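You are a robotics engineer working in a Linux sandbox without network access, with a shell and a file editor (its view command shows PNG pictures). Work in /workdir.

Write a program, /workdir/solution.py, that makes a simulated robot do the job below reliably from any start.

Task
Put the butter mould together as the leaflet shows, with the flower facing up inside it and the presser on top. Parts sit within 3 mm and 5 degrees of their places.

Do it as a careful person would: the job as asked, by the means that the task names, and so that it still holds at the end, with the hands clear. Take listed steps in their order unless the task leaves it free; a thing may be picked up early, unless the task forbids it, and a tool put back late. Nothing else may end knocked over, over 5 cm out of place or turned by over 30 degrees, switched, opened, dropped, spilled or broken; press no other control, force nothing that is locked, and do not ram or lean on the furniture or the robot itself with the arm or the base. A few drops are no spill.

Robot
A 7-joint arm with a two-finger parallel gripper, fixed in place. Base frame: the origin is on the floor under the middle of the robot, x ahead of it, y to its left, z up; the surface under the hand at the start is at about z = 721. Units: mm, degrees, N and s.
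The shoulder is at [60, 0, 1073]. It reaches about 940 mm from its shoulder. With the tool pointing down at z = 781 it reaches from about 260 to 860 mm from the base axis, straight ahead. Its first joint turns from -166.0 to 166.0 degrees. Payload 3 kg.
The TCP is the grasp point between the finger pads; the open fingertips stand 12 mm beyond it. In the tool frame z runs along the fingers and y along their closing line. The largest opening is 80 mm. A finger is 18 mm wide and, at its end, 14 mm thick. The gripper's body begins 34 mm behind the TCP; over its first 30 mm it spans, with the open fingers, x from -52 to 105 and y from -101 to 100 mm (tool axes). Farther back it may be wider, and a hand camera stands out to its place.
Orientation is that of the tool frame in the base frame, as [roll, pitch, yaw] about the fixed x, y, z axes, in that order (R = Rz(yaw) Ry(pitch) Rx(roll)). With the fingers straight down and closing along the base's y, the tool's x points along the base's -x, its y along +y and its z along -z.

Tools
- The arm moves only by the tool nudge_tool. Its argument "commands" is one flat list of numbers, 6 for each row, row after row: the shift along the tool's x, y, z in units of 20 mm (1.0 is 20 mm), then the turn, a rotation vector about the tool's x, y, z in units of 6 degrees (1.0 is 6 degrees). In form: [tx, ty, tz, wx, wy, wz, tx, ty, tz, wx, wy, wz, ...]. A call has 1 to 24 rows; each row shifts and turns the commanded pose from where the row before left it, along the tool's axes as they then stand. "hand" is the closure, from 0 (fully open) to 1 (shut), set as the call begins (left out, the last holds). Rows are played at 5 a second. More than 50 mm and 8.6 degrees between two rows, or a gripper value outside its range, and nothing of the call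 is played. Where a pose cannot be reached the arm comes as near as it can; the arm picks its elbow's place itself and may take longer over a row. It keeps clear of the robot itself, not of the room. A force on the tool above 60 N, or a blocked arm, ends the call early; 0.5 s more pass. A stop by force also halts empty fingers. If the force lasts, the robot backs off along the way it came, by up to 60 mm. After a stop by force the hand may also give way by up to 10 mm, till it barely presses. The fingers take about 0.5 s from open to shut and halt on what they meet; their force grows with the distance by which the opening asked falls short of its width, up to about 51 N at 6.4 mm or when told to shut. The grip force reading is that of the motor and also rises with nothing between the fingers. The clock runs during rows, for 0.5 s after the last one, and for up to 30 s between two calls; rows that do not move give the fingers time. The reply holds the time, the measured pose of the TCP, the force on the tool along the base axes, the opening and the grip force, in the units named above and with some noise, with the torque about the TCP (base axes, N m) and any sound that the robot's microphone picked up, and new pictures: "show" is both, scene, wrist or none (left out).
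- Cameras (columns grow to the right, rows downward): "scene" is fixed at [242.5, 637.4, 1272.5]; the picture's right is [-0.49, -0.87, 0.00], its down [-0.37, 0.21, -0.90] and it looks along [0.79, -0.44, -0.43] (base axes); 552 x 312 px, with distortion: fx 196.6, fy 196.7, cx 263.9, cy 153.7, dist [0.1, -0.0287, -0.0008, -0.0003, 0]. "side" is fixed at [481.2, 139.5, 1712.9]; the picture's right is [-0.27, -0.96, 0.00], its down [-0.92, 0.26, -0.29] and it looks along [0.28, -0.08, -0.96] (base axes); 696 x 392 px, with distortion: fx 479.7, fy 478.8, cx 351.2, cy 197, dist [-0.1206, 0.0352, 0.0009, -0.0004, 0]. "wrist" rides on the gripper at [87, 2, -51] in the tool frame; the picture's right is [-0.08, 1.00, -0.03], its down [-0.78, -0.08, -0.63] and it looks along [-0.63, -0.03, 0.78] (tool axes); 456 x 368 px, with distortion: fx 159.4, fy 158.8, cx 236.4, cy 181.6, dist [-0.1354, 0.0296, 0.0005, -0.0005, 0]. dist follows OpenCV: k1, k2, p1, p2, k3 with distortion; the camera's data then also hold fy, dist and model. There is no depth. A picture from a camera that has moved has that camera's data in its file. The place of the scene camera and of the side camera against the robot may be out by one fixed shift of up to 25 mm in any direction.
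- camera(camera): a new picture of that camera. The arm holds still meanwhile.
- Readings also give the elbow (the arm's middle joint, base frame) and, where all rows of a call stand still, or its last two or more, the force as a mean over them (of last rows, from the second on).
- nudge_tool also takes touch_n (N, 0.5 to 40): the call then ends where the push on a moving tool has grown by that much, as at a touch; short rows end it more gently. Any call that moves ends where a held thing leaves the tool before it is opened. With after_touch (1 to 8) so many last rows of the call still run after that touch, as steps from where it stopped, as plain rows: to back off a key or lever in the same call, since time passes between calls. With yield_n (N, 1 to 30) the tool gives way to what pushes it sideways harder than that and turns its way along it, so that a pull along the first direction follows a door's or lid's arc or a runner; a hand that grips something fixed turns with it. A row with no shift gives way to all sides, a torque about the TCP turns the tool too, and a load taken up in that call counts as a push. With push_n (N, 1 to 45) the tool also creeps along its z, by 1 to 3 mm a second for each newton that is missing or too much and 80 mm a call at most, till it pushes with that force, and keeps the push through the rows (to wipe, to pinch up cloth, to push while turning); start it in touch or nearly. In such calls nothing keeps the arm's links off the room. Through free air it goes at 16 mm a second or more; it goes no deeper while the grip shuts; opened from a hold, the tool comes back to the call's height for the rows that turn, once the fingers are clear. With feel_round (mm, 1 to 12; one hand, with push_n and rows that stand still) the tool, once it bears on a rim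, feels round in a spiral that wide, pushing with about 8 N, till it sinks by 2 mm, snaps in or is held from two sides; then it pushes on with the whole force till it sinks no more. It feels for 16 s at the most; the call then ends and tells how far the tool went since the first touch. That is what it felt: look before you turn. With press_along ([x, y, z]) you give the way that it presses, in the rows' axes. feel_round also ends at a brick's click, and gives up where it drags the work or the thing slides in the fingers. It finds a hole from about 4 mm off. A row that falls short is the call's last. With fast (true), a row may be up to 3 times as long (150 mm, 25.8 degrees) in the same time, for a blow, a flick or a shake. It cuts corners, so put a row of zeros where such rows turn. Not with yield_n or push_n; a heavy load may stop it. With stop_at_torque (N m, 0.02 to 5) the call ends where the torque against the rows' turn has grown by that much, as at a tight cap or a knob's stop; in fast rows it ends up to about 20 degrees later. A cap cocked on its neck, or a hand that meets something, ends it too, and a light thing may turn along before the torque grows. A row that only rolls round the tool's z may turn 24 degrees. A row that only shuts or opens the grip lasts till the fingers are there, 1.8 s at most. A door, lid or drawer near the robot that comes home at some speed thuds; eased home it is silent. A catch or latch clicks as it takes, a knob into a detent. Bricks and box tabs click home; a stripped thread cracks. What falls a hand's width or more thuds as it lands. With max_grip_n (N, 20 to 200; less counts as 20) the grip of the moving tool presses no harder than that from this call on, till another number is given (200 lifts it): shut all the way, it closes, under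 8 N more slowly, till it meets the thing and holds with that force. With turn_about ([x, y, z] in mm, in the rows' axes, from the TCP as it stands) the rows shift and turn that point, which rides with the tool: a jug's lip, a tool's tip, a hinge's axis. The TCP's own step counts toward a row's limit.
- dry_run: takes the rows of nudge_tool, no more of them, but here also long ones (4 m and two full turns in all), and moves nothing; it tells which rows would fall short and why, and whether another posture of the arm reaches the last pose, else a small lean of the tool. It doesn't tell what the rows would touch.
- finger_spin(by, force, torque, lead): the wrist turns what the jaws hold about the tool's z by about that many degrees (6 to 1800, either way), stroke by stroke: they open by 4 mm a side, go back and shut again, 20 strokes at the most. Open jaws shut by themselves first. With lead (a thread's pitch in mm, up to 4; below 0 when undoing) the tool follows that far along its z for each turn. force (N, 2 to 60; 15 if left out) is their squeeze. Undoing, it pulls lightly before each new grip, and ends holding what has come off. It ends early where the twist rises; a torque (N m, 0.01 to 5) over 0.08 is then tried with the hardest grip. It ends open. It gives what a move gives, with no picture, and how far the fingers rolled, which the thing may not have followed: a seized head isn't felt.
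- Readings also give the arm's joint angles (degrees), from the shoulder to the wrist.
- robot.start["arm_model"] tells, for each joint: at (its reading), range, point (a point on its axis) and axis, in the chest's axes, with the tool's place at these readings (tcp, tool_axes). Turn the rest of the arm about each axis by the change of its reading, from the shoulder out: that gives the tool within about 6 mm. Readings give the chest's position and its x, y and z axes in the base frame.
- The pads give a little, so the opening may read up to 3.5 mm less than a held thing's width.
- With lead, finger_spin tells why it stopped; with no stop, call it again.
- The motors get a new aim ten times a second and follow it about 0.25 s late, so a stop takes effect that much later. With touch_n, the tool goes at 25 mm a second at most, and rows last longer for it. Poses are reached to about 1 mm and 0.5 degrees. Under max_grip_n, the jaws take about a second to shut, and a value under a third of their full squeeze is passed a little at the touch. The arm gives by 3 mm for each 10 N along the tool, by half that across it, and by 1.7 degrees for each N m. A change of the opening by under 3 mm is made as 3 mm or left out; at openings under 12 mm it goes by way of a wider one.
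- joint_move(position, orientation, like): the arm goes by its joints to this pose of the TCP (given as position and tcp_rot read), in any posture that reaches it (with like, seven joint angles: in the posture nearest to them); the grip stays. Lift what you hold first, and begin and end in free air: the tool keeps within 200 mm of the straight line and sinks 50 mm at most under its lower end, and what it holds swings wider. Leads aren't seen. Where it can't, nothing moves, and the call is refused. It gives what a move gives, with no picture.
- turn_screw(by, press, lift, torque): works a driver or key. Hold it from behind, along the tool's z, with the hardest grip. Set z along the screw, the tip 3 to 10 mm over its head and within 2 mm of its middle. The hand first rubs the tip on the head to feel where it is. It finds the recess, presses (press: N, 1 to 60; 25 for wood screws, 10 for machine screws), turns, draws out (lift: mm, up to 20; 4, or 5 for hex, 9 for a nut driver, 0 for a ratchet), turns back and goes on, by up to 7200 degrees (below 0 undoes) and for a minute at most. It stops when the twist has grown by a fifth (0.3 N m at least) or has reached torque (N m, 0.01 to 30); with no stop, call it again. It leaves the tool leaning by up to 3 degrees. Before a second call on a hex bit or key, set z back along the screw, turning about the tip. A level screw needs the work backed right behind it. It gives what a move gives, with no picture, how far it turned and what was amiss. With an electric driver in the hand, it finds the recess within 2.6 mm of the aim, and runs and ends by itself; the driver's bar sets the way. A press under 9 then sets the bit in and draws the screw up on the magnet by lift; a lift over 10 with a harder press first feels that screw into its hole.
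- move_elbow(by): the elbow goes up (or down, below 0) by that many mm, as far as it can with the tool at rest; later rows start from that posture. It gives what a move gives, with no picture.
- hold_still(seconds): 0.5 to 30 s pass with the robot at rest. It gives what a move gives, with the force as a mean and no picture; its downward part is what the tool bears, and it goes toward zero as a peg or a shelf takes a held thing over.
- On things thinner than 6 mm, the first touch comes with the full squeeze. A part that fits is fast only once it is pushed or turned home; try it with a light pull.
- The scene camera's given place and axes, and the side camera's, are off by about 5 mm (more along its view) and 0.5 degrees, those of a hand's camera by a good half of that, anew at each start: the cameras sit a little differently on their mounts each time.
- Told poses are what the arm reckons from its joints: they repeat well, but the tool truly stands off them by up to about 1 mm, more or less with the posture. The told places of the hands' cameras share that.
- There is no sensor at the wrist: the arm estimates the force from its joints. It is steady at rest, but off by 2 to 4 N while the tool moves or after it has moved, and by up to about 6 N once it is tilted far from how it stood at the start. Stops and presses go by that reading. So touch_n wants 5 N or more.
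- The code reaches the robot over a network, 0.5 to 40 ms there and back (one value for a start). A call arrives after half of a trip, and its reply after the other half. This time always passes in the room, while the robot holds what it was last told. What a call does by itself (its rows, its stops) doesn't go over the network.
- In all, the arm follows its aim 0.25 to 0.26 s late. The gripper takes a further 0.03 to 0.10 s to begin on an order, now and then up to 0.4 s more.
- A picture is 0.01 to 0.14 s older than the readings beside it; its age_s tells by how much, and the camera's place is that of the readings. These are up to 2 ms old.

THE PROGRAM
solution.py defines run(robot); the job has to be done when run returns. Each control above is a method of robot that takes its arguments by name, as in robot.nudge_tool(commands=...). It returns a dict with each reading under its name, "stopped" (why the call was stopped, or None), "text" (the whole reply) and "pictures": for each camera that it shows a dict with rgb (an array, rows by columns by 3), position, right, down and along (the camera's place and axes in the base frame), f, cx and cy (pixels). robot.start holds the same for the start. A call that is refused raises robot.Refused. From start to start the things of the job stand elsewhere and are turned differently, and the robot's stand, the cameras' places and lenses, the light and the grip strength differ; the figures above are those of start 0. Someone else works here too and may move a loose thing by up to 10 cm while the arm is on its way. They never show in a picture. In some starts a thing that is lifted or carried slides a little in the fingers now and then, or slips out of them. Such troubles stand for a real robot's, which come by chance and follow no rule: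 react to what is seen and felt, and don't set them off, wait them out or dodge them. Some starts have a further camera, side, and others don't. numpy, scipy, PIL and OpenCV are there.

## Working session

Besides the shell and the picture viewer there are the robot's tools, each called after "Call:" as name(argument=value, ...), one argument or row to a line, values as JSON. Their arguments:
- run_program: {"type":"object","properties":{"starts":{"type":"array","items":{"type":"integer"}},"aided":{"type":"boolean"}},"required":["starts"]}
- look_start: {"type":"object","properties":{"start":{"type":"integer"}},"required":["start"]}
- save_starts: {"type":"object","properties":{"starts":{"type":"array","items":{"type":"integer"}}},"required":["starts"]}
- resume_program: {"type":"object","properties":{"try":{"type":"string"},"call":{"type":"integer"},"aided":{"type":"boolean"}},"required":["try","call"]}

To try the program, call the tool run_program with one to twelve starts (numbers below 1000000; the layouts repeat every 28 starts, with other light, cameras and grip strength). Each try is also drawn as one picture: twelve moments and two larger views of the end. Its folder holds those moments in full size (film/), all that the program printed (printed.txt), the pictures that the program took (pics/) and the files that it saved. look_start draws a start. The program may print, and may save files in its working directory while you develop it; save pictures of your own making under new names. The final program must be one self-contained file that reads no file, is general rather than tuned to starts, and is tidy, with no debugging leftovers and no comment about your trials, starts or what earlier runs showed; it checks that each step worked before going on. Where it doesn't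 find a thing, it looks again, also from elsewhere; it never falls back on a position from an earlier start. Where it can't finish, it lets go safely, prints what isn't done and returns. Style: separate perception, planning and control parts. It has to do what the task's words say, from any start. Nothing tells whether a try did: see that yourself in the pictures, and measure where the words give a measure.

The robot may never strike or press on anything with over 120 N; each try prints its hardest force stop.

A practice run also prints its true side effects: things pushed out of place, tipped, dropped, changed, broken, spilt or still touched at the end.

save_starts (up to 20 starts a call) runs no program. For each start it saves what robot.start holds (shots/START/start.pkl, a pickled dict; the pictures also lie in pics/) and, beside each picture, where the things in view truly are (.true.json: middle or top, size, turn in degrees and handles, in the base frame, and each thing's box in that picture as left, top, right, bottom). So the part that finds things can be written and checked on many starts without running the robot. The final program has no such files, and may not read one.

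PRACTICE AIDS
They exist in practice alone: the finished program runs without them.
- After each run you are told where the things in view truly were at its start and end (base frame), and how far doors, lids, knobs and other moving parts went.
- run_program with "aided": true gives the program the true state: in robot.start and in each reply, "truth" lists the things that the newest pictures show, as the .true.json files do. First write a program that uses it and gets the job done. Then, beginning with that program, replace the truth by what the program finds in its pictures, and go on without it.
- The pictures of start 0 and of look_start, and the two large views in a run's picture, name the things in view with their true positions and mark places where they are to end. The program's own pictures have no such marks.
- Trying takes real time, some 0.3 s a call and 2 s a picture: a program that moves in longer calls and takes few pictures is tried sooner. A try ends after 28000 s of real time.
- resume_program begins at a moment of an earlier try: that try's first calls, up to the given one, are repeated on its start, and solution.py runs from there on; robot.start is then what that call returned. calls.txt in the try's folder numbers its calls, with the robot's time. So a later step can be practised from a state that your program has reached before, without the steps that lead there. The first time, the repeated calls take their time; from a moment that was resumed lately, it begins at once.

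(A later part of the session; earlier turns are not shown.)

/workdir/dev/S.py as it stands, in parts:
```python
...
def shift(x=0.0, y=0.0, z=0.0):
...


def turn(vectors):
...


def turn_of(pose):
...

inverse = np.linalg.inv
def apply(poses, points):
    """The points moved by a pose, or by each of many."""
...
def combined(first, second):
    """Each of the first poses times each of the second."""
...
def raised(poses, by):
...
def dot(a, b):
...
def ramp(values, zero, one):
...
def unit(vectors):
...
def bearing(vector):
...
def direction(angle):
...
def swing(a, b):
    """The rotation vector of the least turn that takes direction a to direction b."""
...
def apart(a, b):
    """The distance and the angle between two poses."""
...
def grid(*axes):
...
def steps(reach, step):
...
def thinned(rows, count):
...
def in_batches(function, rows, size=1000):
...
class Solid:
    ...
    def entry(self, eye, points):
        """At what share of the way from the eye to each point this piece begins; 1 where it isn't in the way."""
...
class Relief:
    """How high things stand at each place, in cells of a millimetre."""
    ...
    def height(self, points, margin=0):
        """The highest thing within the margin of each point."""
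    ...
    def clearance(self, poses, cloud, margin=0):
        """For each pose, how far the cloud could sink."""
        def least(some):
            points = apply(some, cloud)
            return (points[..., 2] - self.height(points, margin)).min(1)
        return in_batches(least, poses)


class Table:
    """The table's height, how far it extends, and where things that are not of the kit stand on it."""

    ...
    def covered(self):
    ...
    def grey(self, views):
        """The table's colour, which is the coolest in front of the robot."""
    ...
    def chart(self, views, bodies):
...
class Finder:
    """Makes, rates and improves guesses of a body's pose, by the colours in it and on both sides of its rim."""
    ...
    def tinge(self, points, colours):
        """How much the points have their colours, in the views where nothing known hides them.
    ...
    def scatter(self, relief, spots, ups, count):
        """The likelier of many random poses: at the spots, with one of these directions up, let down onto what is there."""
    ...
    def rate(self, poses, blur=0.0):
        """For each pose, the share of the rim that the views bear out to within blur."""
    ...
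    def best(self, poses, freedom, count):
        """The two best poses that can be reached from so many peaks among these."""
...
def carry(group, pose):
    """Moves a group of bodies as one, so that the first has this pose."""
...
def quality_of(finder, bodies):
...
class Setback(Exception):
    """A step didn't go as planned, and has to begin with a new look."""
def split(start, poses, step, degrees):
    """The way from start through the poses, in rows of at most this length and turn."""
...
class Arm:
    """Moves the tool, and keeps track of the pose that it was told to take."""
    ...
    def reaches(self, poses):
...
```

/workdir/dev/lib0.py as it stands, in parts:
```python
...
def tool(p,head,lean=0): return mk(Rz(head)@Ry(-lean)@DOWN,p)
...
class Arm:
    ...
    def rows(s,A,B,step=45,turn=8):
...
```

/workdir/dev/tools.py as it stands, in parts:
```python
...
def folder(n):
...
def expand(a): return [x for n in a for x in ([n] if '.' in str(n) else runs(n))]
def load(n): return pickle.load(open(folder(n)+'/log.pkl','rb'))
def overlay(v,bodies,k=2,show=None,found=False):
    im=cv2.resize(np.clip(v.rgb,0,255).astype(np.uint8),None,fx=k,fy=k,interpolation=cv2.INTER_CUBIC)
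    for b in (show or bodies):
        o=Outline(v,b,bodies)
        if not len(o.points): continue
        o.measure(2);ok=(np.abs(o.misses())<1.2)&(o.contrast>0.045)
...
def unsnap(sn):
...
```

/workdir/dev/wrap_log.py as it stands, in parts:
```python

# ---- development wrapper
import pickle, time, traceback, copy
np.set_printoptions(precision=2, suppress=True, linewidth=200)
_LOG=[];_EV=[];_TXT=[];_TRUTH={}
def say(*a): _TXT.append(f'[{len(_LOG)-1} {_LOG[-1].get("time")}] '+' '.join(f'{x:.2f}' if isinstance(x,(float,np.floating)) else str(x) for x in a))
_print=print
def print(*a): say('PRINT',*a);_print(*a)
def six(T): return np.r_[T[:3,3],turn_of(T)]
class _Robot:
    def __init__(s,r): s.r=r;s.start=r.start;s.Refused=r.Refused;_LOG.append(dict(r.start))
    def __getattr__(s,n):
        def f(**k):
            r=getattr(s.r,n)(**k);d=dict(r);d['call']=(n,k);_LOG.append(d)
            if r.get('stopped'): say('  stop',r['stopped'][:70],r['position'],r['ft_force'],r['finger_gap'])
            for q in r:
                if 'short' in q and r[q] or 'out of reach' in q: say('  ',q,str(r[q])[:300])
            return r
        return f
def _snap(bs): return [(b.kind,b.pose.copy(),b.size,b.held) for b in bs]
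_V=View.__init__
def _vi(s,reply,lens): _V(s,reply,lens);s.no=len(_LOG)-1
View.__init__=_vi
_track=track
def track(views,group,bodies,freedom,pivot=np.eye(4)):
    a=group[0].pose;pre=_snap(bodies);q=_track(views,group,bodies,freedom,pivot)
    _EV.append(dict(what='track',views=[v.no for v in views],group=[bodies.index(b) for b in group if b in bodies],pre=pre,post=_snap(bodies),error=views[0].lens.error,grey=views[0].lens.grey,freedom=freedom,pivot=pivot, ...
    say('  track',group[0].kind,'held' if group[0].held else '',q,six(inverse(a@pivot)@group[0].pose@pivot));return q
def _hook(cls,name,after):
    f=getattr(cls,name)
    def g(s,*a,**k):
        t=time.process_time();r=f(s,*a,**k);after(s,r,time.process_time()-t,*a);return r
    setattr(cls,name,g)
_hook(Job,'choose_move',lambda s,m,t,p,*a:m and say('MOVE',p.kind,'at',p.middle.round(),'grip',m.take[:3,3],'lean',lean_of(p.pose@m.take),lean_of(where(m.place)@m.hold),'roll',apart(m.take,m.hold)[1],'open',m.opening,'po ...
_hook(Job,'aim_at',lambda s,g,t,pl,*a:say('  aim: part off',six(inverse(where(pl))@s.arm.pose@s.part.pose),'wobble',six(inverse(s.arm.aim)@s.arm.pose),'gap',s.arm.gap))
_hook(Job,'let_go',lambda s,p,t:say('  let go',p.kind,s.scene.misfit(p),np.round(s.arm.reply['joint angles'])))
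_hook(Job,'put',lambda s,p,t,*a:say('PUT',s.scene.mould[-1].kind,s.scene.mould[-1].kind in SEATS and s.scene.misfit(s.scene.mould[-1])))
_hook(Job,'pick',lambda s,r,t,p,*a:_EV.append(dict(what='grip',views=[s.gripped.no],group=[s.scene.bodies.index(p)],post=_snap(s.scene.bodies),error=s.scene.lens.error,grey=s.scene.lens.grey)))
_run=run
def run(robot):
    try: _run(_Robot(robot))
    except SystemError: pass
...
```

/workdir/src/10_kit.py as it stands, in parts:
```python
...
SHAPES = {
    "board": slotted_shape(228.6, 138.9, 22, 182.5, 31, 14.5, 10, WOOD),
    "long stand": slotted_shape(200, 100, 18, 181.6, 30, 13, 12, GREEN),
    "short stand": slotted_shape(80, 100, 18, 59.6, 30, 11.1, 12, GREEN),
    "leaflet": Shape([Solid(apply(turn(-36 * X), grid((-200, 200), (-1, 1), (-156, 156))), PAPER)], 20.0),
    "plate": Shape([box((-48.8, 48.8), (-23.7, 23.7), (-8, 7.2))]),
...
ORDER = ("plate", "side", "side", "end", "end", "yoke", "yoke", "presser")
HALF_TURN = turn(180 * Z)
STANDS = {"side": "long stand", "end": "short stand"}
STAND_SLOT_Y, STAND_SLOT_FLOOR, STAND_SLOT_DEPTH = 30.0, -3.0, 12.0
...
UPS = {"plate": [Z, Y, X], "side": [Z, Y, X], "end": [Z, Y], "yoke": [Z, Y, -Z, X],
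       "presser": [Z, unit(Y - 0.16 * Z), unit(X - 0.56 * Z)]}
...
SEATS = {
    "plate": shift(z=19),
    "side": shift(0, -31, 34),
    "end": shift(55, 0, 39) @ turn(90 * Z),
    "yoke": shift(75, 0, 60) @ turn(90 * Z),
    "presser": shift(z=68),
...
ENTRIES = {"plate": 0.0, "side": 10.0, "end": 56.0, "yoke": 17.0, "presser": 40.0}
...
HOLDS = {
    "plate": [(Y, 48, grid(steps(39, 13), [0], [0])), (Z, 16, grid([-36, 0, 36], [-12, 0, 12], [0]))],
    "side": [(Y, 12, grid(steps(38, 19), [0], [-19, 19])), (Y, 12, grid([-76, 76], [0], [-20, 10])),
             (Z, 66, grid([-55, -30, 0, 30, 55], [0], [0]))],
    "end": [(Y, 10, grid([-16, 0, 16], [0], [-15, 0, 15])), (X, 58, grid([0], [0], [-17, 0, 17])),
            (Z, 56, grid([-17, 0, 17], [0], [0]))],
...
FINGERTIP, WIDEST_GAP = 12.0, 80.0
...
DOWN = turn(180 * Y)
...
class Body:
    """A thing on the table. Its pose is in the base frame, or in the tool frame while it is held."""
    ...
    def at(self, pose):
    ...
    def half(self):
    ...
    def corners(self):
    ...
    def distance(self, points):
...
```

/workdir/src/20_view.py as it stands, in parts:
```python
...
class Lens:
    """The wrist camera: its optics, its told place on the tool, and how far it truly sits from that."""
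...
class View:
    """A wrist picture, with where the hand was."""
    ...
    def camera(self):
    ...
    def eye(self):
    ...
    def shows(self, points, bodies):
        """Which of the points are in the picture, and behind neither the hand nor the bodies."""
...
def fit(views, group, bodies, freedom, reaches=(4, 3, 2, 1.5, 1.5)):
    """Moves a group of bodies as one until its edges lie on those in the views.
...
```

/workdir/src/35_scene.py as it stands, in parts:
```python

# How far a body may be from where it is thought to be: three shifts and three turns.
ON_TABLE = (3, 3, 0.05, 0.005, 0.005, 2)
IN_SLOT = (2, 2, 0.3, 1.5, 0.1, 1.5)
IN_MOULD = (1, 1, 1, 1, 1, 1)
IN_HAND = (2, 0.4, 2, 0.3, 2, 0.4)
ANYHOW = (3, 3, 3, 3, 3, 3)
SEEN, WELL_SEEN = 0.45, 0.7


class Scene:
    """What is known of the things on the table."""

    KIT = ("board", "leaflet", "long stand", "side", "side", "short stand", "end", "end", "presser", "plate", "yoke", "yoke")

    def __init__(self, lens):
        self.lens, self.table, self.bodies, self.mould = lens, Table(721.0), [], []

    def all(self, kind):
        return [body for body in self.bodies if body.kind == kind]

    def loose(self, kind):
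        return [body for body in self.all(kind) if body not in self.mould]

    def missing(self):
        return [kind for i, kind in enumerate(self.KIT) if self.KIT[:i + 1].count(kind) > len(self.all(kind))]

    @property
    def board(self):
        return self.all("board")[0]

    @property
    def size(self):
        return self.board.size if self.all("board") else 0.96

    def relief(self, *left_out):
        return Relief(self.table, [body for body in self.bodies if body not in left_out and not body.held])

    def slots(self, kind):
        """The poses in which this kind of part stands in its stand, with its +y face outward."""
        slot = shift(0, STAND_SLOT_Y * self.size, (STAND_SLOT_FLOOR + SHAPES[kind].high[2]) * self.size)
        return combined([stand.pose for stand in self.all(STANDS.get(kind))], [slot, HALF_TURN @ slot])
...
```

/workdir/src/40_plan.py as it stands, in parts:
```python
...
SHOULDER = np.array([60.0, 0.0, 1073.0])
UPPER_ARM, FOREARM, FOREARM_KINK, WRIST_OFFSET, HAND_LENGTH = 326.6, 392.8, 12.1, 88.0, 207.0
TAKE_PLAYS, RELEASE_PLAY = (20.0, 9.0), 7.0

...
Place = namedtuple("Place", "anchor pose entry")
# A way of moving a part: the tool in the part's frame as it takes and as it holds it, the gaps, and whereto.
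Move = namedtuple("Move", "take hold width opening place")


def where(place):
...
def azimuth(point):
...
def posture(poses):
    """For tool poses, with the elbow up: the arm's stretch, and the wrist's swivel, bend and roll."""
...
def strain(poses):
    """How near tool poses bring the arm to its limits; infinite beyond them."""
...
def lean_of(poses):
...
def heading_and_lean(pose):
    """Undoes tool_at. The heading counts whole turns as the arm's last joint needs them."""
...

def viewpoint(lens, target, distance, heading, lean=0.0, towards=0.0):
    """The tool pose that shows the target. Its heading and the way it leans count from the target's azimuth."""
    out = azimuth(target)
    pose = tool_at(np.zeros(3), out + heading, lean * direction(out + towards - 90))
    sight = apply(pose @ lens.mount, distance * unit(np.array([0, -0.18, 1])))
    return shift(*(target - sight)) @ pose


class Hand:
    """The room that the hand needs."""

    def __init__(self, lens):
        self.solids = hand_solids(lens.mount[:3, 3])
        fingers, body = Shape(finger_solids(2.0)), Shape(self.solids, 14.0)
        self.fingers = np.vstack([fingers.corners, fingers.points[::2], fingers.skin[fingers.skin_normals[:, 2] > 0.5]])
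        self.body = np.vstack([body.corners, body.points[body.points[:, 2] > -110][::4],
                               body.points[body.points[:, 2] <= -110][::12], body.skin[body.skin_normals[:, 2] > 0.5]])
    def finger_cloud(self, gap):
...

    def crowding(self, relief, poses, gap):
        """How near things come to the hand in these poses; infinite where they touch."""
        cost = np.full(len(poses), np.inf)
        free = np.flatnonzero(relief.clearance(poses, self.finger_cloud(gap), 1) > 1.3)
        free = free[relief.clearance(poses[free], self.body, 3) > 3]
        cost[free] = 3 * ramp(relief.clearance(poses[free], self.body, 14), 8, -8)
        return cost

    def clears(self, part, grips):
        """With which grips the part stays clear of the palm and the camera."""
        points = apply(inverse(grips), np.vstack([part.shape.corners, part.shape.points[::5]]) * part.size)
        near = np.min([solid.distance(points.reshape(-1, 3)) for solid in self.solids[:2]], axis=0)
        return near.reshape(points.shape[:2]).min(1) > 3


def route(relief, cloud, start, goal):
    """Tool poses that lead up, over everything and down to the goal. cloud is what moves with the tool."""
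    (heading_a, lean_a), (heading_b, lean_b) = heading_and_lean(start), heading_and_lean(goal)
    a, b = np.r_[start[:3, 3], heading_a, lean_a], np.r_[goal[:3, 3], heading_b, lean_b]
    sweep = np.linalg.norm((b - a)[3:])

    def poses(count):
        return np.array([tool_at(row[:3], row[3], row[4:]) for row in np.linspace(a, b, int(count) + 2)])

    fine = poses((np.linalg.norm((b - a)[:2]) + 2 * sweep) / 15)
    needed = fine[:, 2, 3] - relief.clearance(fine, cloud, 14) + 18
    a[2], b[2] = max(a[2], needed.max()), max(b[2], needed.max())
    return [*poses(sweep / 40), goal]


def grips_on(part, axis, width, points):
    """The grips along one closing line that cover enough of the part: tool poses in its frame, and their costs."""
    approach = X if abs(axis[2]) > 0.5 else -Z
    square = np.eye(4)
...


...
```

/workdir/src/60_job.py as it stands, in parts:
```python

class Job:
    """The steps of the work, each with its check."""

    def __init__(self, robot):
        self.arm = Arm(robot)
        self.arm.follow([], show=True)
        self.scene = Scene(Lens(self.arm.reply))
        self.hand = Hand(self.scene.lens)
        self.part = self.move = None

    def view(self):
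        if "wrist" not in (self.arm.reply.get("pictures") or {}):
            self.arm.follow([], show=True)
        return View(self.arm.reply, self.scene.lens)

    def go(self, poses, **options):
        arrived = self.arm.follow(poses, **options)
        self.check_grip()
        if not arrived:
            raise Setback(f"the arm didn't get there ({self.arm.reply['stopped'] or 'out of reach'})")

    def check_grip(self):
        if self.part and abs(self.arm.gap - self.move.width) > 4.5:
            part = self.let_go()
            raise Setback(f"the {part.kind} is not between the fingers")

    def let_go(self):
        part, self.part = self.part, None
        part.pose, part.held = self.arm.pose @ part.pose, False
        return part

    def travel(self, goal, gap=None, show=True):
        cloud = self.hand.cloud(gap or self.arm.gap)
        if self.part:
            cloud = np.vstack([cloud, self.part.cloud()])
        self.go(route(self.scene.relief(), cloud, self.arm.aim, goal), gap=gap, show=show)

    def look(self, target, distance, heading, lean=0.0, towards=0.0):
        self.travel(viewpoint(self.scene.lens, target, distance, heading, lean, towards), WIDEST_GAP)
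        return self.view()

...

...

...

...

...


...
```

View /workdir/v/a.png

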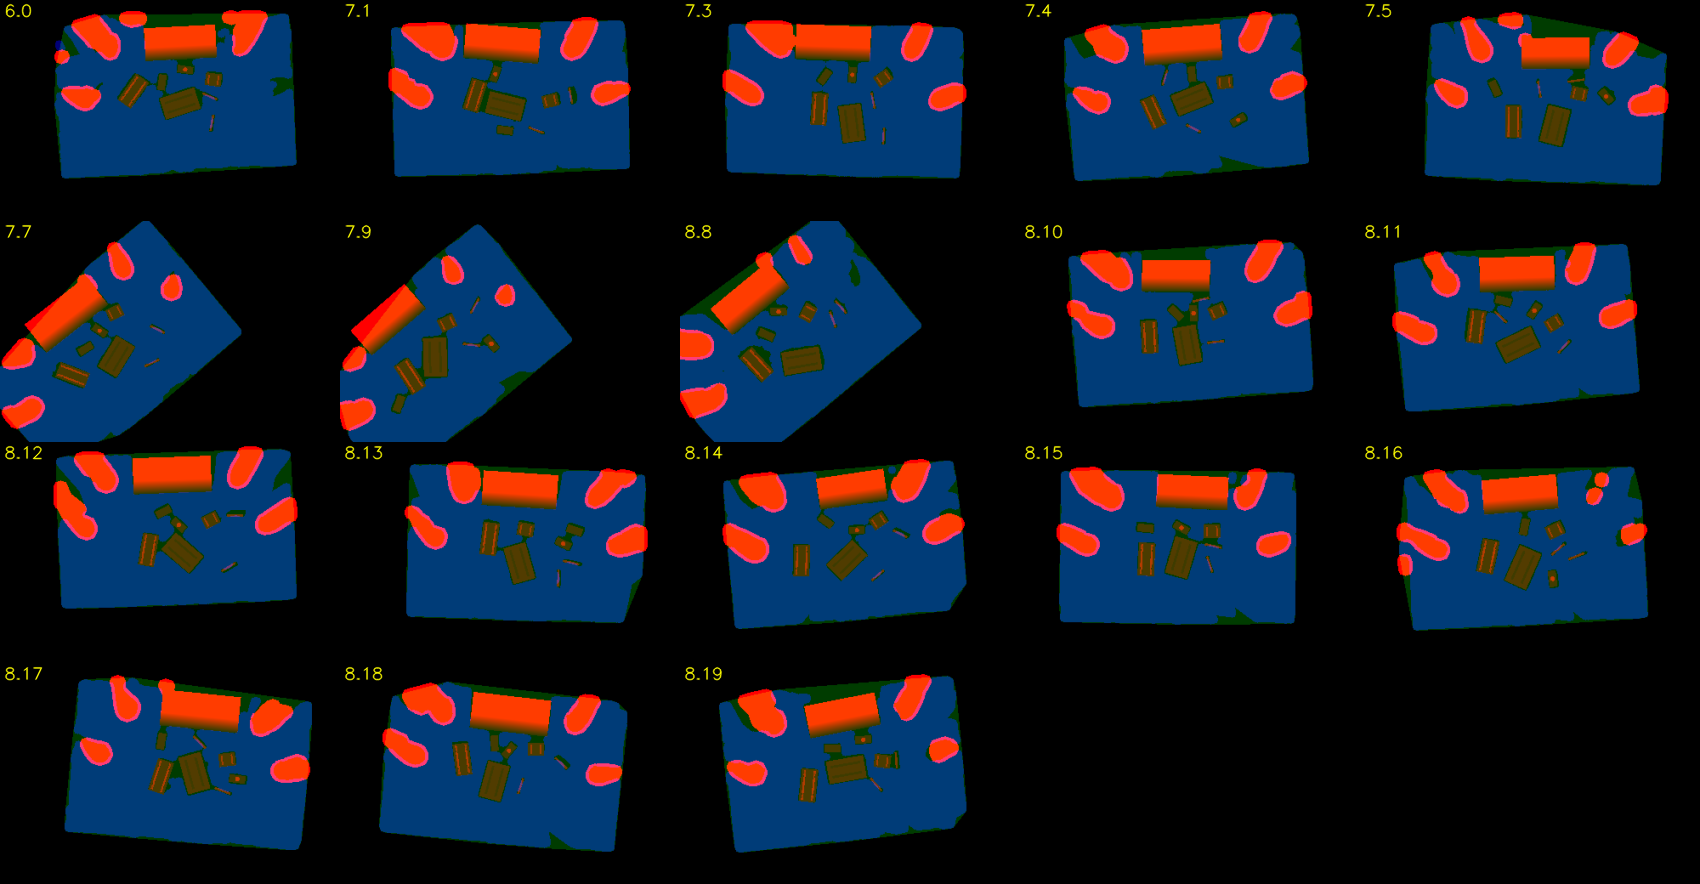

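```bash
cd /workdir && python3 - <<'E'
open('src/35_scene.py','w').write('''

# How far a body may be from where it is thought to be: three shifts and three turns.
ON_TABLE = (3, 3, 0.05, 0.005, 0.005, 2)
IN_SLOT = (2, 2, 0.3, 1.5, 0.1, 1.5)
IN_MOULD = (1, 1, 1, 1, 1, 1)
IN_HAND = (2, 0.1, 3, 0.1, 2, 0.1)
ANYHOW = (3, 3, 3, 3, 3, 3)
# How well pictures bear out a body: enough to keep it, to accept it as found, and to search no further.
SEEN, FOUND, WELL_SEEN = 0.45, 0.55, 0.85


class Scene:
    """What is known of the things on the table."""

    KIT = ("board", "leaflet", "long stand", "side", "side", "short stand", "end", "end", "presser", "plate", "yoke", "yoke")

    def __init__(self, lens):
        self.lens, self.table = lens, Table(NOMINAL_TABLE)
        self.bodies, self.seated, self.lost = [], [], []

    def all(self, kind):
        return [body for body in self.bodies if body.kind == kind]

    def loose(self, kind):
        return [body for body in self.all(kind) if body not in self.seated]

    def missing(self):
        return lacking(self.KIT, self.bodies)

    def to_do(self):
        return lacking(ORDER, self.seated)

    @property
    def board(self):
        return next(iter(self.all("board")), None)

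    @property
    def size(self):
        return self.board.size if self.board else NOMINAL_SIZE

    def relief(self, *left_out):
        return Relief(self.table, [body for body in self.bodies if body not in left_out and not body.held])

    def slots(self, kind):
        """The places of this kind of part in its stand's frame, each both ways round."""
        slot = shift(0, STAND_SLOT_Y * self.size, (STAND_SLOT_FLOOR + SHAPES[kind].high[2]) * self.size)
        return combined([slot, HALF_TURN @ slot], [np.eye(4), HALF_TURN])

    def seats(self, kind):
        """The places of this kind of part in the board's frame, each in every way that the part fits it."""
        seat = SEATS[kind].copy()
        seat[:3, 3] *= self.size
        twins = [seat, HALF_TURN @ seat][:ORDER.count(kind)]
        return combined(twins, [np.eye(4)] if kind == "side" else [np.eye(4), HALF_TURN])

    def nearest_seat(self, part):
        return min(self.board.pose @ self.seats(part.kind), key=lambda seat: sum(apart(seat, part.pose)))

    def is_free(self, pose, part):
        """Whether the part's twin isn't already there."""
        return all(body is part or apart(body.pose, pose)[0] > 20 for body in self.all(part.kind))

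    def in_stand(self, part):
        return any(max(apart(slot, part.pose)) < 8 for stand in self.all(STANDS.get(part.kind))
                   for slot in stand.pose @ self.slots(part.kind))

    def group(self, body):
        """A body, and the parts that go with it if it is moved."""
        if body.kind == "board":
            return [body] + self.seated
        return [body] + [part for part in self.bodies if STANDS.get(part.kind) == body.kind and self.in_stand(part)]

    def freedom(self, body):
        if self.in_stand(body):
            return IN_SLOT
        feet = np.sort(body.corners()[:, 2])[:3] - self.table.height
        if any(np.abs(feet - level).max() < 1 for level in (0, 2 * SHAPES["board"].high[2] * self.size)):
            return ON_TABLE
        return IN_MOULD if body in self.seated else ANYHOW

    def track(self, views, body):
        return track(views, self.group(body), self.bodies, self.freedom(body))

    def judge(self, part):
        """Notes whether a part sits in its place."""
        self.seated = [body for body in self.seated if body is not part]
        if self.board and np.less(apart(self.nearest_seat(part), part.pose), SEAT_TOLERANCE).all():
            part.pose = self.nearest_seat(part)
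            self.seated.append(part)

    def lose(self, body):
        self.bodies.remove(body)
        self.seated = [part for part in self.seated if part is not body]
        self.lost.append(body)

    def update(self, views):
        """Checks all that the views show, and searches for what isn't where it was or isn't known yet."""
        for carrier in self.all("board") + self.all("long stand") + self.all("short stand"):
            if in_sight(views, carrier, self.bodies) and self.track(views, carrier) < FOUND:
                self.follow(views, self.group(carrier))
        for part in [body for body in self.bodies if body.kind in ORDER and not body.held]:
            if in_sight(views, part, self.bodies):
                if self.track(views, part) < (SEEN if part in self.seated else WELL_SEEN):
                    self.lose(part)
                else:
                    self.judge(part)
        for kind in self.missing():
            self.discover(views, kind)

    def follow(self, views, group):
        """Searches for the board or a stand, which has been moved with all that is in it."""
        others = [body for body in self.bodies if body not in group]
        self.bodies, everything = others, self.bodies
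        found = self.search(views, group[0].kind)
        self.bodies = everything
        if found:
            carry(group, min(found.pose, found.pose @ HALF_TURN, key=lambda pose: apart(pose, group[0].pose)[1]))
        for body in [] if found else group:
            self.lose(body)

    def discover(self, views, kind):
        body = self.search_leaflet(views) if kind == "leaflet" else self.search(views, kind)
        if body:
            self.bodies.append(body)
            self.lost = [old for old in self.lost if old.kind in self.missing()]
            if kind in ORDER:
                self.judge(body)

    def search(self, views, kind):
        """One more body of this kind, or None."""
        body = Body(kind, np.eye(4), self.size)
        finder, found = Finder(views, body, self.bodies), [(FOUND if kind in ORDER else SEEN, None)]
        for poses, freedom, doubt in self.guesses(finder):
            for body.pose in poses:
                fit(views, [body], self.bodies, freedom)
                found.append((quality_of(finder, self.bodies) - doubt, body.at(body.pose)))
            if max(quality for quality, _ in found) > WELL_SEEN:
                break
        self.found = found
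        return max(found, key=lambda entry: entry[0])[1]

    def guesses(self, finder):
        """Poses in which a missing body may be, in groups from the likeliest on, with their freedom and doubt."""
        body, relief = finder.body, self.relief()
        for stand in self.all(STANDS.get(body.kind)):
            yield [pose for pose in stand.pose @ self.slots(body.kind)[::2] if self.is_free(pose, body)], IN_SLOT, 0
        spots, ups, poses = self.table.spots(), UPS.get(body.kind, [Z]), []
        bare = spots[relief.height(spots, 3) < self.table.height + 1]
        core = min(body.shape.solids, key=lambda solid: solid.distance(np.zeros((1, 3)))[0])
        for up in ups:
            likely = bare[finder.tinge(bare - (body.shape.corners @ up).min() * body.size * Z, core.colour) > 0.45]
            if len(likely):
                count = int(np.clip(len(likely) * 1000 / finder.blur ** 2, 1000, 30000))
                poses += list(finder.best(finder.scatter(relief, likely, [up], count), ON_TABLE, 3))
        yield poses, ON_TABLE, 0
        for old in [old for old in self.lost if old.kind == body.kind and body.kind in ORDER]:
            if self.board:
                yield [pose for pose in self.board.pose @ self.seats(body.kind) if self.is_free(pose, body)], IN_MOULD, 0
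            near = old.middle + finder.random.normal(size=(5000, 3)) * 45
            for ways in (ups, unit(finder.random.normal(size=(2000, 3)))):
                yield finder.best(finder.scatter(relief, near, ways, 100000), ANYHOW, 12), ANYHOW, 0.05

    def search_leaflet(self, views):
        """The leaflet has a size of its own, and about faces the robot."""
        spots, found = thinned(self.table.covered(), 900), [(FOUND, None)]
        poses = combined(shift(*spots.T) @ turn(np.outer(bearing(spots.T) - 90, Z)), turn(np.outer(steps(24, 8), Z)))
        for size in (1.05, 0.95, 1.0, 1.1, 1.15):
            body = Body("leaflet", np.eye(4), size)
            finder = Finder(views, body, self.bodies)
            poses = finder.best(raised(poses, self.table.height + body.half[2] - poses[:, 2, 3]), ON_TABLE, 4)
            found += [(rate, body.at(pose)) for rate, pose in zip(finder.rate(poses, 3), poses)]
        self.found = found
        return max(found, key=lambda entry: entry[0])[1]
''')

s=open('src/10_kit.py').read()
s=s.replace('''HALF_TURN = turn(180 * Z)
''','''NOMINAL_TABLE, NOMINAL_SIZE = 721.0, 0.96
SEAT_TOLERANCE = (3.0, 5.0)
HALF_TURN = turn(180 * Z)
''')
s+='''

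def lacking(kinds, bodies):
    """Those of the listed kinds that the bodies don't account for."""
    return [kind for i, kind in enumerate(kinds) if kinds[:i + 1].count(kind) > sum(body.kind == kind for body in bodies)]
'''
open('src/10_kit.py','w').write(s)
s=open('src/20_view.py').read()
s+='''

def in_sight(views, body, bodies):
    """Whether a good part of a body should show in at least two of the views."""
    points = apply(body.pose, (body.shape.skin + 0.2 * body.shape.skin_normals) * body.size)
    return sum(view.shows(thinned(points, 300), bodies).mean() > 0.12 for view in views) >= min(2, len(views))
'''
open('src/20_view.py','w').write(s)

s=open('src/40_plan.py').read()
s=s.replace("TAKE_PLAYS, RELEASE_PLAY = (20.0, 9.0), 7.0","TAKE_PLAYS, RELEASE_PLAYS = (20.0, 9.0), (16.0, 7.0)")
s=s.replace('''# A way of moving a part: the tool in the part's frame as it takes and as it holds it, the gaps, and whereto.
Move = namedtuple("Move", "take hold width opening place")
''','''# Ways of holding a part: tool poses in its frame with their costs, its width there, and the fingers' opening.
Grips = namedtuple("Grips", "poses costs width opening")
Move = namedtuple("Move", "grip width opening place")
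''')
a=s.index("def viewpoint(");b=s.index("class Hand:")
s=s[:a]+s[b:]
a=s.index("def grips_on(")
s=s[:a]+'''def viewpoint(lens, relief, cloud, target, distance, heading, pitch):
    """A tool pose that shows the target: as near as may be to this heading from its azimuth, and this pitch."""
    out = azimuth(target)
    swerve, stoop, back = grid(steps(40, 20), np.arange(0, 50, 10), np.arange(-80, 300, 40)).T
    poses = turn(np.outer(stoop, direction(out - 90))) @ turn(np.outer(out + heading + swerve, Z)) @ DOWN @ turn(pitch * Y)
    sight = apply(poses @ lens.mount, [distance * unit(Z - 0.18 * Y)])[:, 0]
    poses[:, :3, 3] = target - sight - np.outer(back, direction(out))
    poses = raised(poses, np.maximum(25 - relief.clearance(poses, cloud, 14), 0))
    return poses[np.argmin(2 * strain(poses) + (swerve / 25) ** 2 + (stoop / 20) ** 2 + (back / 50) ** 2)]


def effort(poses):
    return strain(poses) + (lean_of(poses) / 22) ** 2


def grips_along(part, axis, width, points):
    """The grips along one closing line that cover enough of the part: tool poses in its frame, and their costs."""
    approach = X if abs(axis[2]) > 0.5 else -Z
    square = np.eye(4)
    square[:3, :3] = np.column_stack([np.cross(axis, approach), axis, approach])
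    turns = combined(combined(turn(np.outer(np.arange(0, 360, 5), axis)), square), [np.eye(4), HALF_TURN])
    backs, skin = np.arange(0, 16, 1.5), (width / 2 - 3) * part.size

    def cover(poses):
        pads = apply(poses, grid([-skin, skin], [-6, 0, 6], [-4, 1, 6, 10.5])[:, (1, 0, 2)]) / part.size
        return (part.shape.distance(pads.reshape(-1, 3)) < 0.5).reshape(-1, 2, 12).mean(2).min(1)

    grips = combined(combined(shift(*points.T * part.size), turns[lean_of(part.pose @ turns) < 92]), shift(z=-backs))
    lever, depth = np.linalg.norm(grips[:, :2, 3], axis=1), dot(grips[:, :3, 3], grips[:, :3, 2])
    costs = (lever / 25) ** 2 + 0.02 * depth + 0.05 * np.resize(backs, len(grips))
    firm = cover(grips) >= 0.25
    rolls = np.array([0.0] if part.kind == "presser" else [0.0, -4, 4, -8, 8, -14, 14])
    grips = combined(grips[firm], shift(z=6) @ turn(np.outer(rolls, X)) @ shift(z=-6))
    covers = cover(grips)
    costs = (costs[firm, None] + (rolls / 2.5) ** 2).ravel() + 4 * (1 - covers) ** 2
    return grips[covers >= 0.25], costs[covers >= 0.25]


def grips_on(hand, part):
    """The ways of holding a part whose closing line is about level as it lies."""
    for axis, width, points in HOLDS[part.kind]:
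        if abs(part.pose[2, :3] @ axis) < 0.7:
            poses, costs = grips_along(part, axis, width, points)
            clear = hand.clears(part, poses)
            yield Grips(poses[clear], costs[clear], width * part.size, WIDEST_GAP)


def takes(hand, relief, pose, all_grips):
    """Those of the grips with which a part in this pose can be taken."""
    for grips in all_grips:
        poses = pose @ grips.poses
        costs = grips.costs + effort(poses)
        for play in TAKE_PLAYS:
            opening = min(grips.width + play, WIDEST_GAP)
            total = costs + hand.crowding(relief, poses, opening, np.isfinite(costs))
            good = np.isfinite(total)
            if good.any():
                yield Grips(grips.poses[good], total[good], grips.width, opening)
            costs = np.where(good, np.inf, costs + 1.5)


def moves(hand, relief, all_grips, places):
    """The best move for each lot of grips and each place, the best of them first."""
    found = []
    for grips in all_grips:
        for place in places:
            poses = where(place) @ grips.poses
            costs = grips.costs + effort(poses)
            order = np.argsort(costs)[:np.isfinite(costs).sum()]
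            for some in np.split(order, np.arange(300, len(order), 300)):
                total = costs[some] + hand.crowding(relief, poses[some], grips.width + min(RELEASE_PLAYS))
                if np.isfinite(total).any():
                    found.append((total.min(), Move(grips.poses[some[total.argmin()]], grips.width, grips.opening, place)))
                    break
    return [move for _, move in sorted(found, key=lambda entry: entry[0])]


def places_in(scene, part, anchors, poses, entry):
    places = [Place(anchor, pose, entry * part.size) for anchor in anchors for pose in poses]
    return [place for place in places if scene.is_free(where(place), part)]


def places_on_table(scene, relief, part, ups):
    """Places on a free stretch of the table within easy reach, with one of these directions of the part up."""
    spots = scene.table.spots(70)[::3]
    room = sum(relief.height(spots, margin) < scene.table.height + 1 for margin in (70, 100, 135, 180))
    out = np.linalg.norm((spots - SHOULDER)[:, :2], axis=1)
    costs = ((out - 500) / 110) ** 2 + np.linalg.norm(spots - scene.board.middle, axis=1) / 200 + np.take((99, 9, 3, 1, 0), room)
    turns = combined(turn(np.outer(np.arange(0, 360, 20), Z)), turn(swing(np.array(ups), Z)))
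    poses = shift(*spots[costs.argmin()]) @ raised(turns, -apply(turns, part.shape.corners * part.size)[..., 2].min(1))
    return [Place(None, pose, 0.0) for pose in poses]


def stages(scene, relief, part, direct):
    """Lots of places for a part, from its seat back to those from which it has to be taken anew, once or twice."""
    seats = places_in(scene, part, [scene.board], scene.seats(part.kind), ENTRIES[part.kind])
    if direct:
        yield seats
    if part.kind in STANDS:
        yield places_in(scene, part, scene.all(STANDS[part.kind]), scene.slots(part.kind), STAND_SLOT_DEPTH)
    else:
        yield places_on_table(scene, relief, part, [Z])
    if not direct and not part.held:
        yield seats
    for ups in ([X, -X], [Y, -Y], [-Z]) if part.kind != "presser" else [UPS["presser"][1:]]:
        yield places_on_table(scene, relief, part, ups)


def fingertips_on(hand, relief, point, way):
    """The best tool pose that has the shut fingers' lowest edge on the point and can go this way, or None."""
    out = azimuth(point)
    heading, stoop = grid(np.arange(0, 360, 15), np.arange(0, 50, 5)).T
    poses = turn(np.outer(stoop, direction(out - 90))) @ turn(np.outer(out + heading, Z)) @ DOWN
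    tips = apply(poses, grid((-9, 9), (-14, 14), [FINGERTIP]))
    weights = np.exp(-tips[..., 2:])
    poses[:, :3, 3] = point - (tips * weights).sum(1) / weights.sum(1)
    costs = sum(effort(on_way) + hand.crowding(relief, raised(on_way, 3), 0)
                for on_way in (shift(*share * way) @ poses for share in np.linspace(0, 1, 7)))
    return poses[costs.argmin()] if np.isfinite(costs).any() else None


def drag(hand, scene, part):
    """How to draw a part that can't be taken to where it can: a tool pose that presses on it and the way, or None."""
    relief, all_grips = scene.relief(part), list(grips_on(hand, part))
    plain = [Grips(*(rows[np.argsort(grips.costs + lean_of(part.pose @ grips.poses) / 10)[:150]] for rows in grips[:2]), *grips[2:])
             for grips in takes(hand, Relief(Table(scene.table.height), []), shift(*(X * 550 - part.middle)[:2]) @ part.pose, all_grips)]
    top = np.r_[part.middle[:2], scene.relief().height(part.middle)]
    ways = np.array([length * direction(angle) for length, angle in grid(np.arange(20, 200, 15), np.arange(0, 360, 15))])
    found = []
    for way in ways:
        slide = shift(*np.outer(np.linspace(0, 1, 12)[1:], way).T) @ part.pose
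        if relief.clearance(slide, part.cloud(), 0).min() > -2 and relief.clearance(slide[3:], part.cloud(), 8).min() > -2:
            least = min((grips.costs.min() for grips in takes(hand, relief, slide[-1], plain)), default=np.inf)
            found.append((least + np.linalg.norm(way) / 40, way))
    for cost, way in sorted(found, key=lambda entry: entry[0])[:12]:
        pose = fingertips_on(hand, relief, top, way) if np.isfinite(cost) else None
        if pose is not None:
            return pose, way
    return None
'''
a=s.index("    def crowding(");b=s.index("    def clears(")
s=s[:a]+'''    def crowding(self, relief, poses, gap, wanted=True):
        """How near things come to the hand in these poses; infinite where they touch, or the pose isn't wanted."""
        cost = np.full(len(poses), np.inf)
        free = np.flatnonzero(np.broadcast_to(wanted, len(poses)))
        free = free[relief.clearance(poses[free], self.finger_cloud(gap), 1) > 1.3]
        free = free[relief.clearance(poses[free], self.body, 3) > 3]
        cost[free] = 3 * ramp(relief.clearance(poses[free], self.body, 14), 8, -8)
        return cost

'''+s[b:]
a=s.index("        points = apply(inverse(grips), np.vstack([part.shape.corners");b=s.index("def route(")
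s=s[:a]+'''        def least(some):
            points = apply(inverse(some), np.vstack([thinned(part.shape.corners, 30), thinned(part.shape.points, 80)]) * part.size)
            near = np.minimum(*[solid.distance(points.reshape(-1, 3)) for solid in self.solids[:2]])
            return near.reshape(points.shape[:2]).min(1)
        return in_batches(least, grips) > 3


'''+s[b:]
open('src/40_plan.py','w').write(s)

open('src/60_job.py','w').write('''

class Job:
    """The steps of the work, each with its check."""

    MOST_STEPS = 40
    ROUND_VIEWS = ((170, 0), (90, 25), (-10, 0), (-80, 25))

    def __init__(self, robot):
        self.arm = Arm(robot)
        self.arm.follow([], show=True)
        self.scene = Scene(Lens(self.arm.reply))
        self.hand = Hand(self.scene.lens)
        self.part = self.move = self.gripped = self.focus = None
        self.balked = False

    # ---- moving and looking

    def view(self):
        if "wrist" not in (self.arm.reply.get("pictures") or {}):
            self.go([], show=True)
        return View(self.arm.reply, self.scene.lens)

    def cloud(self, gap=None):
        """All that moves with the tool."""
        return np.vstack([self.hand.cloud(self.arm.gap if gap is None else gap)] + ([self.part.cloud()] if self.part else []))

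    def go(self, poses, **options):
        arrived = self.arm.follow(poses, **options)
        self.check_grip()
        if not arrived:
            raise Setback(f"the arm didn't get there ({self.arm.reply['stopped'] or 'out of reach'})")

    def feel(self, pose, step, force=7.0, show=False):
        """Goes down to the pose until it touches. Returns how far above it the tool has stopped."""
        self.arm.follow([pose], step=step, touch=force, show=show)
        self.check_grip()
        return (self.arm.pose - pose)[2, 3]

    def travel(self, goal, gap=None):
        self.go(route(self.scene.relief(), self.cloud(gap), self.arm.aim, goal), gap=gap, show=True)

    def look(self, target, distance, heading, pitch):
        gap = None if self.part else WIDEST_GAP
        self.travel(viewpoint(self.scene.lens, self.scene.relief(), self.cloud(gap), target, distance, heading, pitch), gap)
        return self.view()

    def look_round(self, target, distance):
        first = heading_and_lean(self.arm.aim)[0] - azimuth(target) > 45
        return [self.look(target, distance, *angles) for angles in self.ROUND_VIEWS[::1 if first else -1]]

    def look_along(self, azimuths, reach, distance, heading, pitch):
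        foot = np.r_[SHOULDER[:2], self.scene.table.height]
        return [self.look(foot + reach * direction(angle), distance, heading, pitch) for angle in azimuths]

    def survey(self, swerve):
        """Looks over the whole table, finds the kit on it, and measures both the kit and the camera."""
        scene, table = self.scene, self.scene.table
        views = self.look_along(np.array([-12, 20, 52]) + swerve, 660, 470, swerve, 0)
        if scene.lens.grey is None:
            scene.lens.grey = table.grey(views)
        if not scene.board:
            table.chart(views, scene.bodies)
            table.clutter = np.zeros_like(table.top)
            scene.discover(views, "board")
        if not scene.board:
            raise Setback("the board isn't in sight")
        middle = scene.board.middle
        reach = min(np.linalg.norm((middle - SHOULDER)[:2]) + 70, 720)
        views += self.look_along(azimuth(middle) + np.array([20, 0, -20]) + swerve, reach, 390, 175, 25)
        self.calibrate(views, [scene.board], (12, 9, 7, 5, 5))
        views += self.look_round(scene.board.middle, max(230, scene.lens.focal[0]))
        self.calibrate(views, [scene.board], (9, 7, 5, 5, 3, 2, 2, 1.5))
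        scene.update(views[:6])
        self.calibrate(views, [body for body in scene.bodies if body.kind != "leaflet" and not body.held
                               and body.pose[2, 2] > 0.99], (3, 2, 1.5, 1.5))
        table.chart(views, scene.bodies)
        return views

    def calibrate(self, views, bodies, reaches):
        calibrate(views, bodies, reaches)
        self.scene.table.height = self.scene.board.corners()[:, 2].min()

    # ---- taking and putting

    def check_grip(self):
        if self.part and abs(self.arm.gap - self.move.width) > 5:
            part = self.let_go()
            self.scene.lose(part)
            raise Setback(f"the {part.kind} is not between the fingers")

    def let_go(self):
        part, self.part, self.balked = self.part, None, False
        part.pose, part.held = self.arm.pose @ part.pose, False
        self.focus = part.middle
        return part

    def choose_move(self, part):
        scene, relief = self.scene, self.scene.relief(part)
        if part.held:
            grips = [Grips(inverse(part.pose)[None], np.zeros(1), self.move.width, self.move.opening)]
            direct = self.move.place.anchor is scene.board and not self.balked
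        else:
            grips = list(takes(self.hand, scene.relief(), part.pose, grips_on(self.hand, part)))
            direct = scene.freedom(part) != ANYHOW and part.pose[2, 2] > 0.98
        for places in stages(scene, relief, part, direct) if grips else ():
            for move in moves(self.hand, relief, grips, places)[:8]:
                take, cloud = self.arm.aim if part.held else part.pose @ move.grip, self.hand.cloud(move.opening)
                if self.arm.reaches(route(relief, cloud, self.arm.aim, take) + route(relief, cloud, take, where(move.place) @ move.grip)):
                    return move
        return None

    def confirm(self, body, within):
        """Measures a body anew in the picture at hand. It has to be about where it was."""
        before, self.focus = body.pose, body.middle
        if self.scene.track([self.view()], body) < SEEN or max(apart(before, body.pose)) > within:
            raise Setback(f"the {body.kind} is not where it was")

    def pick(self, part, move):
        self.focus = part.middle
        self.travel(raised(part.pose @ move.grip, 65), move.opening)
        self.confirm(part, 8)
        seen = part.pose
        self.go([raised(seen @ move.grip, 62)])
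        if self.feel(seen @ move.grip, 5, show=True) > 3:
            raise Setback(f"something is in the way to the {part.kind}")
        if self.arm.reply["stopped"]:
            self.go([raised(self.arm.aim, 1)], show=True)
        self.confirm(part, 8)
        self.arm.follow([], gap=0)
        off = inverse(self.arm.pose) @ seen @ move.grip
        part.pose, part.held = shift(y=-off[1, 3]) @ off @ inverse(move.grip), True
        self.part, self.move = part, move
        self.check_grip()
        self.gripped = self.view()
        self.go([raised(self.arm.aim, 16)], step=6)

    def aim_at(self, place):
        """Measures the held part and its place in one picture. Returns the tool pose that joins them."""
        if place.anchor:
            self.confirm(place.anchor, 8)
        return where(place) @ inverse(self.part.pose)

    def insert(self, place):
        part = self.part
        self.travel(raised(where(place) @ inverse(part.pose), place.entry + 30))
        goal = self.aim_at(place)
        for x, y, force in ((0, 0, 7), (0, 0, 10), (0, 0.9, 10), (0, -0.9, 10), (1.5, 0, 12), (-1.5, 0, 12)):
            self.go([raised(goal, place.entry + 5)], step=10, show=True)
            self.aim_at(place)
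            goal = where(place) @ shift(x, y) @ inverse(part.pose)
            self.go([raised(goal, place.entry + 3)], step=3)
            if self.feel(raised(goal, -3), 2.5, force) < 6.5 or not place.entry:
                return
        self.balked = True
        raise Setback(f"the {part.kind} doesn't go in")

    def put(self, place):
        self.insert(place)
        relief, gaps = self.scene.relief(), np.minimum(self.move.width + np.array(RELEASE_PLAYS), WIDEST_GAP)
        roomy = relief.clearance(raised(self.arm.pose[None], 2), self.hand.finger_cloud(gaps[0]), 3)[0] > 1
        part = self.let_go()
        part.pose = where(place)
        self.go([], gap=gaps[0 if roomy else 1])
        self.go([raised(self.arm.aim, 30), raised(self.arm.aim, 70)], step=20, show=True)
        if place.anchor:
            self.confirm(place.anchor, 8)
            part.pose = where(place)
        self.scene.judge(part)
        self.confirm(part, 8)
        self.scene.judge(part)

    def draw(self, part):
        """Presses on a part with the shut fingers and draws it to where it can be taken."""
        self.focus, plan = part.middle, drag(self.hand, self.scene, part)
        if plan is None:
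            raise Setback(f"there is no way to take the {part.kind}")
        press, way = plan
        self.travel(raised(press, 50), WIDEST_GAP)
        self.confirm(part, 8)
        self.go([], gap=0)
        if not 2 < self.feel(raised(press, -8), 4) < 14:
            raise Setback(f"the fingers didn't meet the {part.kind}")
        self.go([raised(self.arm.aim, -2.5)])
        self.arm.follow([shift(*way) @ self.arm.aim], step=6)
        part.pose = shift(*way) @ part.pose
        self.go([raised(self.arm.aim, 50)], step=10)
        self.go([], gap=WIDEST_GAP, show=True)
        self.confirm(part, 8)

    def advance(self):
        """Brings the next part to its seat, or a step nearer to it."""
        parts = [self.part] if self.part else self.scene.loose(self.scene.to_do()[0])
        parts.sort(key=lambda body: (self.scene.freedom(body) != ANYHOW, np.linalg.norm(body.middle)))
        for part in parts:
            move = self.choose_move(part)
            if move:
                if not part.held:
                    self.pick(part, move)
                self.move = move
                return self.put(move.place)
        if self.part:
            raise Setback(f"there is no place for the {self.part.kind}")
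        return self.draw(parts[0])

    def recover(self):
        """Draws back, and finds out how things are round the spot of the last step."""
        if not self.part and self.arm.gap < self.move.width + 5 if self.move else False:
            self.arm.follow([], gap=self.arm.gap + 8)
        self.arm.follow([raised(self.arm.aim, 40)], step=10)
        target = np.r_[self.focus[:2], self.scene.table.height + 20]
        self.scene.update(self.look_round(target, max(250, self.scene.lens.focal[0])))

    def assemble(self):
        surveys, shaken = 0, False
        for _ in range(self.MOST_STEPS):
            try:
                if shaken and self.focus is not None:
                    self.recover()
                shaken = False
                to_do = self.scene.to_do()
                if not to_do:
                    self.scene.update(self.look_round(self.scene.board.middle + 40 * Z, max(230, self.scene.lens.focal[0])))
                    if not self.scene.to_do():
                        return
                elif not self.scene.board or to_do[0] in self.scene.missing():
                    if surveys == 4:
                        break
                    surveys += 1
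                    self.survey((0, 15, -15, 25)[surveys - 1])
                else:
                    self.advance()
            except Setback as setback:
                print(f"Setback: {setback}.")
                shaken = True
        print("Not done:", ", ".join(self.scene.to_do()))


def run(robot):
    Job(robot).assemble()
''')

open('dev/wrap_log.py','w').write('''

# ---- development wrapper
import pickle, time, traceback, copy
np.set_printoptions(precision=2, suppress=True, linewidth=200)
_LOG=[];_EV=[];_TXT=[];_JOB=[]
def say(*a): _TXT.append(f'[{len(_LOG)-1}] '+' '.join(f'{x:.2f}' if isinstance(x,(float,np.floating)) else str(x) for x in a))
_print=print
def print(*a):
    say('PRINT',*a)
    if sum('PRINT' in t for t in _TXT)<7 or 'Setback' not in str(a[0]): _print(f'[{len(_LOG)-1}]',*a)
def six(T): return np.r_[T[:3,3],turn_of(T)]
class _Robot:
    def __init__(s,r): s.r=r;s.start=r.start;s.Refused=r.Refused;_LOG.append(dict(r.start))
    def __getattr__(s,n):
        def f(**k):
            r=getattr(s.r,n)(**k);d=dict(r);d['call']=(n,k);_LOG.append(d)
            if r.get('stopped'): say('  stop',r['stopped'][:60],r['position'],r['ft_force'],r['finger_gap'])
            for q in r:
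                if 'short' in q and r[q] or 'out of reach' in q: say('  ',q,str(r[q])[:200])
            return r
        return f
def _snap(bs): return [(b.kind,b.pose.copy(),b.size,b.held) for b in bs]
def _state(sc): return dict(bodies=_snap(sc.bodies),seated=[sc.bodies.index(b) for b in sc.seated],lost=_snap(sc.lost),height=sc.table.height,top=np.packbits(sc.table.top),clutter=np.packbits(sc.table.clutter))
_V=View.__init__
def _vi(s,reply,lens): _V(s,reply,lens);s.no=len(_LOG)-1
View.__init__=_vi
_track=track
def track(views,group,bodies,freedom):
    a=group[0].pose;pre=_snap(bodies);q=_track(views,group,bodies,freedom)
    _EV.append(dict(what='track',views=[v.no for v in views],group=[bodies.index(b) for b in group if b in bodies],pre=pre,post=_snap(bodies),error=views[0].lens.error,grey=views[0].lens.grey,freedom=freedom,q=q))
    say('  track',group[0].kind,'held' if group[0].held else '',len(views),q,six(inverse(a)@group[0].pose).round(1));return q
def _hook(cls,name,after,before=lambda *a,**k:None):
    f=getattr(cls,name)
    def g(s,*a,**k):
        b=before(s,*a,**k);t=time.process_time();r=f(s,*a,**k);after(s,r,time.process_time()-t,b,*a);return r
    setattr(cls,name,g)
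def _off(sc,p): return six(inverse(sc.nearest_seat(p))@p.pose).round(1)
def _ev(what,sc,views,**k): _EV.append(dict(what=what,views=[v.no for v in views],post=_snap(sc.bodies),state=_state(sc),error=sc.lens.error,grey=sc.lens.grey,call=len(_LOG)-1,**k))
def _mv(s,m,t,b,p):
    _ev('plan',s.scene,[],part=s.scene.bodies.index(p),aim=s.arm.aim)
    if not m: return say('NOMOVE',p.kind,p.middle.round(),p.pose[2,:3],'cpu',t)
    T=s.arm.aim if p.held else p.pose@m.grip;G=where(m.place)@m.grip
    say('MOVE',p.kind,p.middle.round(),'up',p.pose[2,:3].round(1),'grip',m.grip[:3,3].round(),m.grip[:3,1],'lean',round(lean_of(T)),round(lean_of(G)),'open',round(m.opening),np.round(posture(T)),np.round(posture(G)),'to',m.place.anchor and m.place.anchor.kind,where(m.place)[2,:3].round(1),'cpu',t)
_hook(Job,'__init__',lambda s,*a:_JOB.append(s))
_hook(Job,'choose_move',_mv)
_hook(Job,'let_go',lambda s,p,t,b:say('  let go',p.kind,_off(s.scene,p),np.round(s.arm.reply['joint angles'])))
_hook(Job,'pick',lambda s,r,t,b,p,*a:_ev('grip',s.scene,[s.gripped],group=[s.scene.bodies.index(p)]))
_hook(Job,'survey',lambda s,V,t,b,*a:(_ev('survey',s.scene,V),say('CAL',six(s.scene.lens.error),s.scene.size,s.scene.table.height,s.scene.lens.focal,s.scene.missing(),'cpu',t)))
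_hook(Scene,'update',lambda s,r,t,b,V:(_ev('update',s,V,before=b),say('UPDATE todo',len(s.to_do()),'missing',s.missing(),'cpu',t)),lambda s,V:_state(s))
_hook(Scene,'search',lambda s,r,t,b,V,k:say('  search',k,r and r.middle.round(),r and r.pose[2,:3].round(2),np.sort([q for q,_ in s.found[1:]])[::-1][:4]))
_run=run
def run(robot):
    try: _run(_Robot(robot))
    except SystemError: pass
    except Exception: print(traceback.format_exc()[-900:])
    finally:
        _print('calls',len(_LOG),'cpu',round(time.process_time()))
        for r in _LOG:
            for p in (r.get('pictures') or {}).values():
                if 'rgb' in p: p['png']=cv2.imencode('.png',p.pop('rgb'))[1]
        pickle.dump(_LOG,open('log.pkl','wb'));pickle.dump(_EV,open('ev.pkl','wb'));open('say.txt','w').write('\\n'.join(_TXT)+'\\n')
''')
s=open('dev/tools.py').read()
s=s.replace("def load(n): return pickle.load(open(folder(n)+'/log.pkl','rb'))","""def load(n):
    A=pickle.load(open(folder(n)+'/log.pkl','rb'))
    for r in A:
        for p in (r.get('pictures') or {}).values():
            if 'png' in p: p['rgb']=cv2.imdecode(p['png'],-1)
    return A""")
s+='''
def scene_of(A,e,which='state'):
    lens=Lens(A[1]);lens.error=e['error'];lens.grey=e['grey'];st=e[which];sc=Scene(lens)
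    sc.bodies=unsnap(st['bodies']);sc.seated=[sc.bodies[i] for i in st['seated']];sc.lost=unsnap(st['lost']);sc.table.height=st['height']
    sh=sc.table.top.shape;sc.table.top=np.unpackbits(st['top']).reshape(sh);sc.table.clutter=np.unpackbits(st['clutter']).reshape(sh)
    return sc,[View(A[i],lens) for i in e['views']]
def six(T): return np.r_[T[:3,3],turn_of(T)]
'''
open('dev/tools.py','w').write(s)
E
./build.sh log; df -h /workdir | tail -1; du -sh runs
```

```text
1664 solution.py
/dev/vda        252G  2.5G   79G   4% /
910M	runs
```

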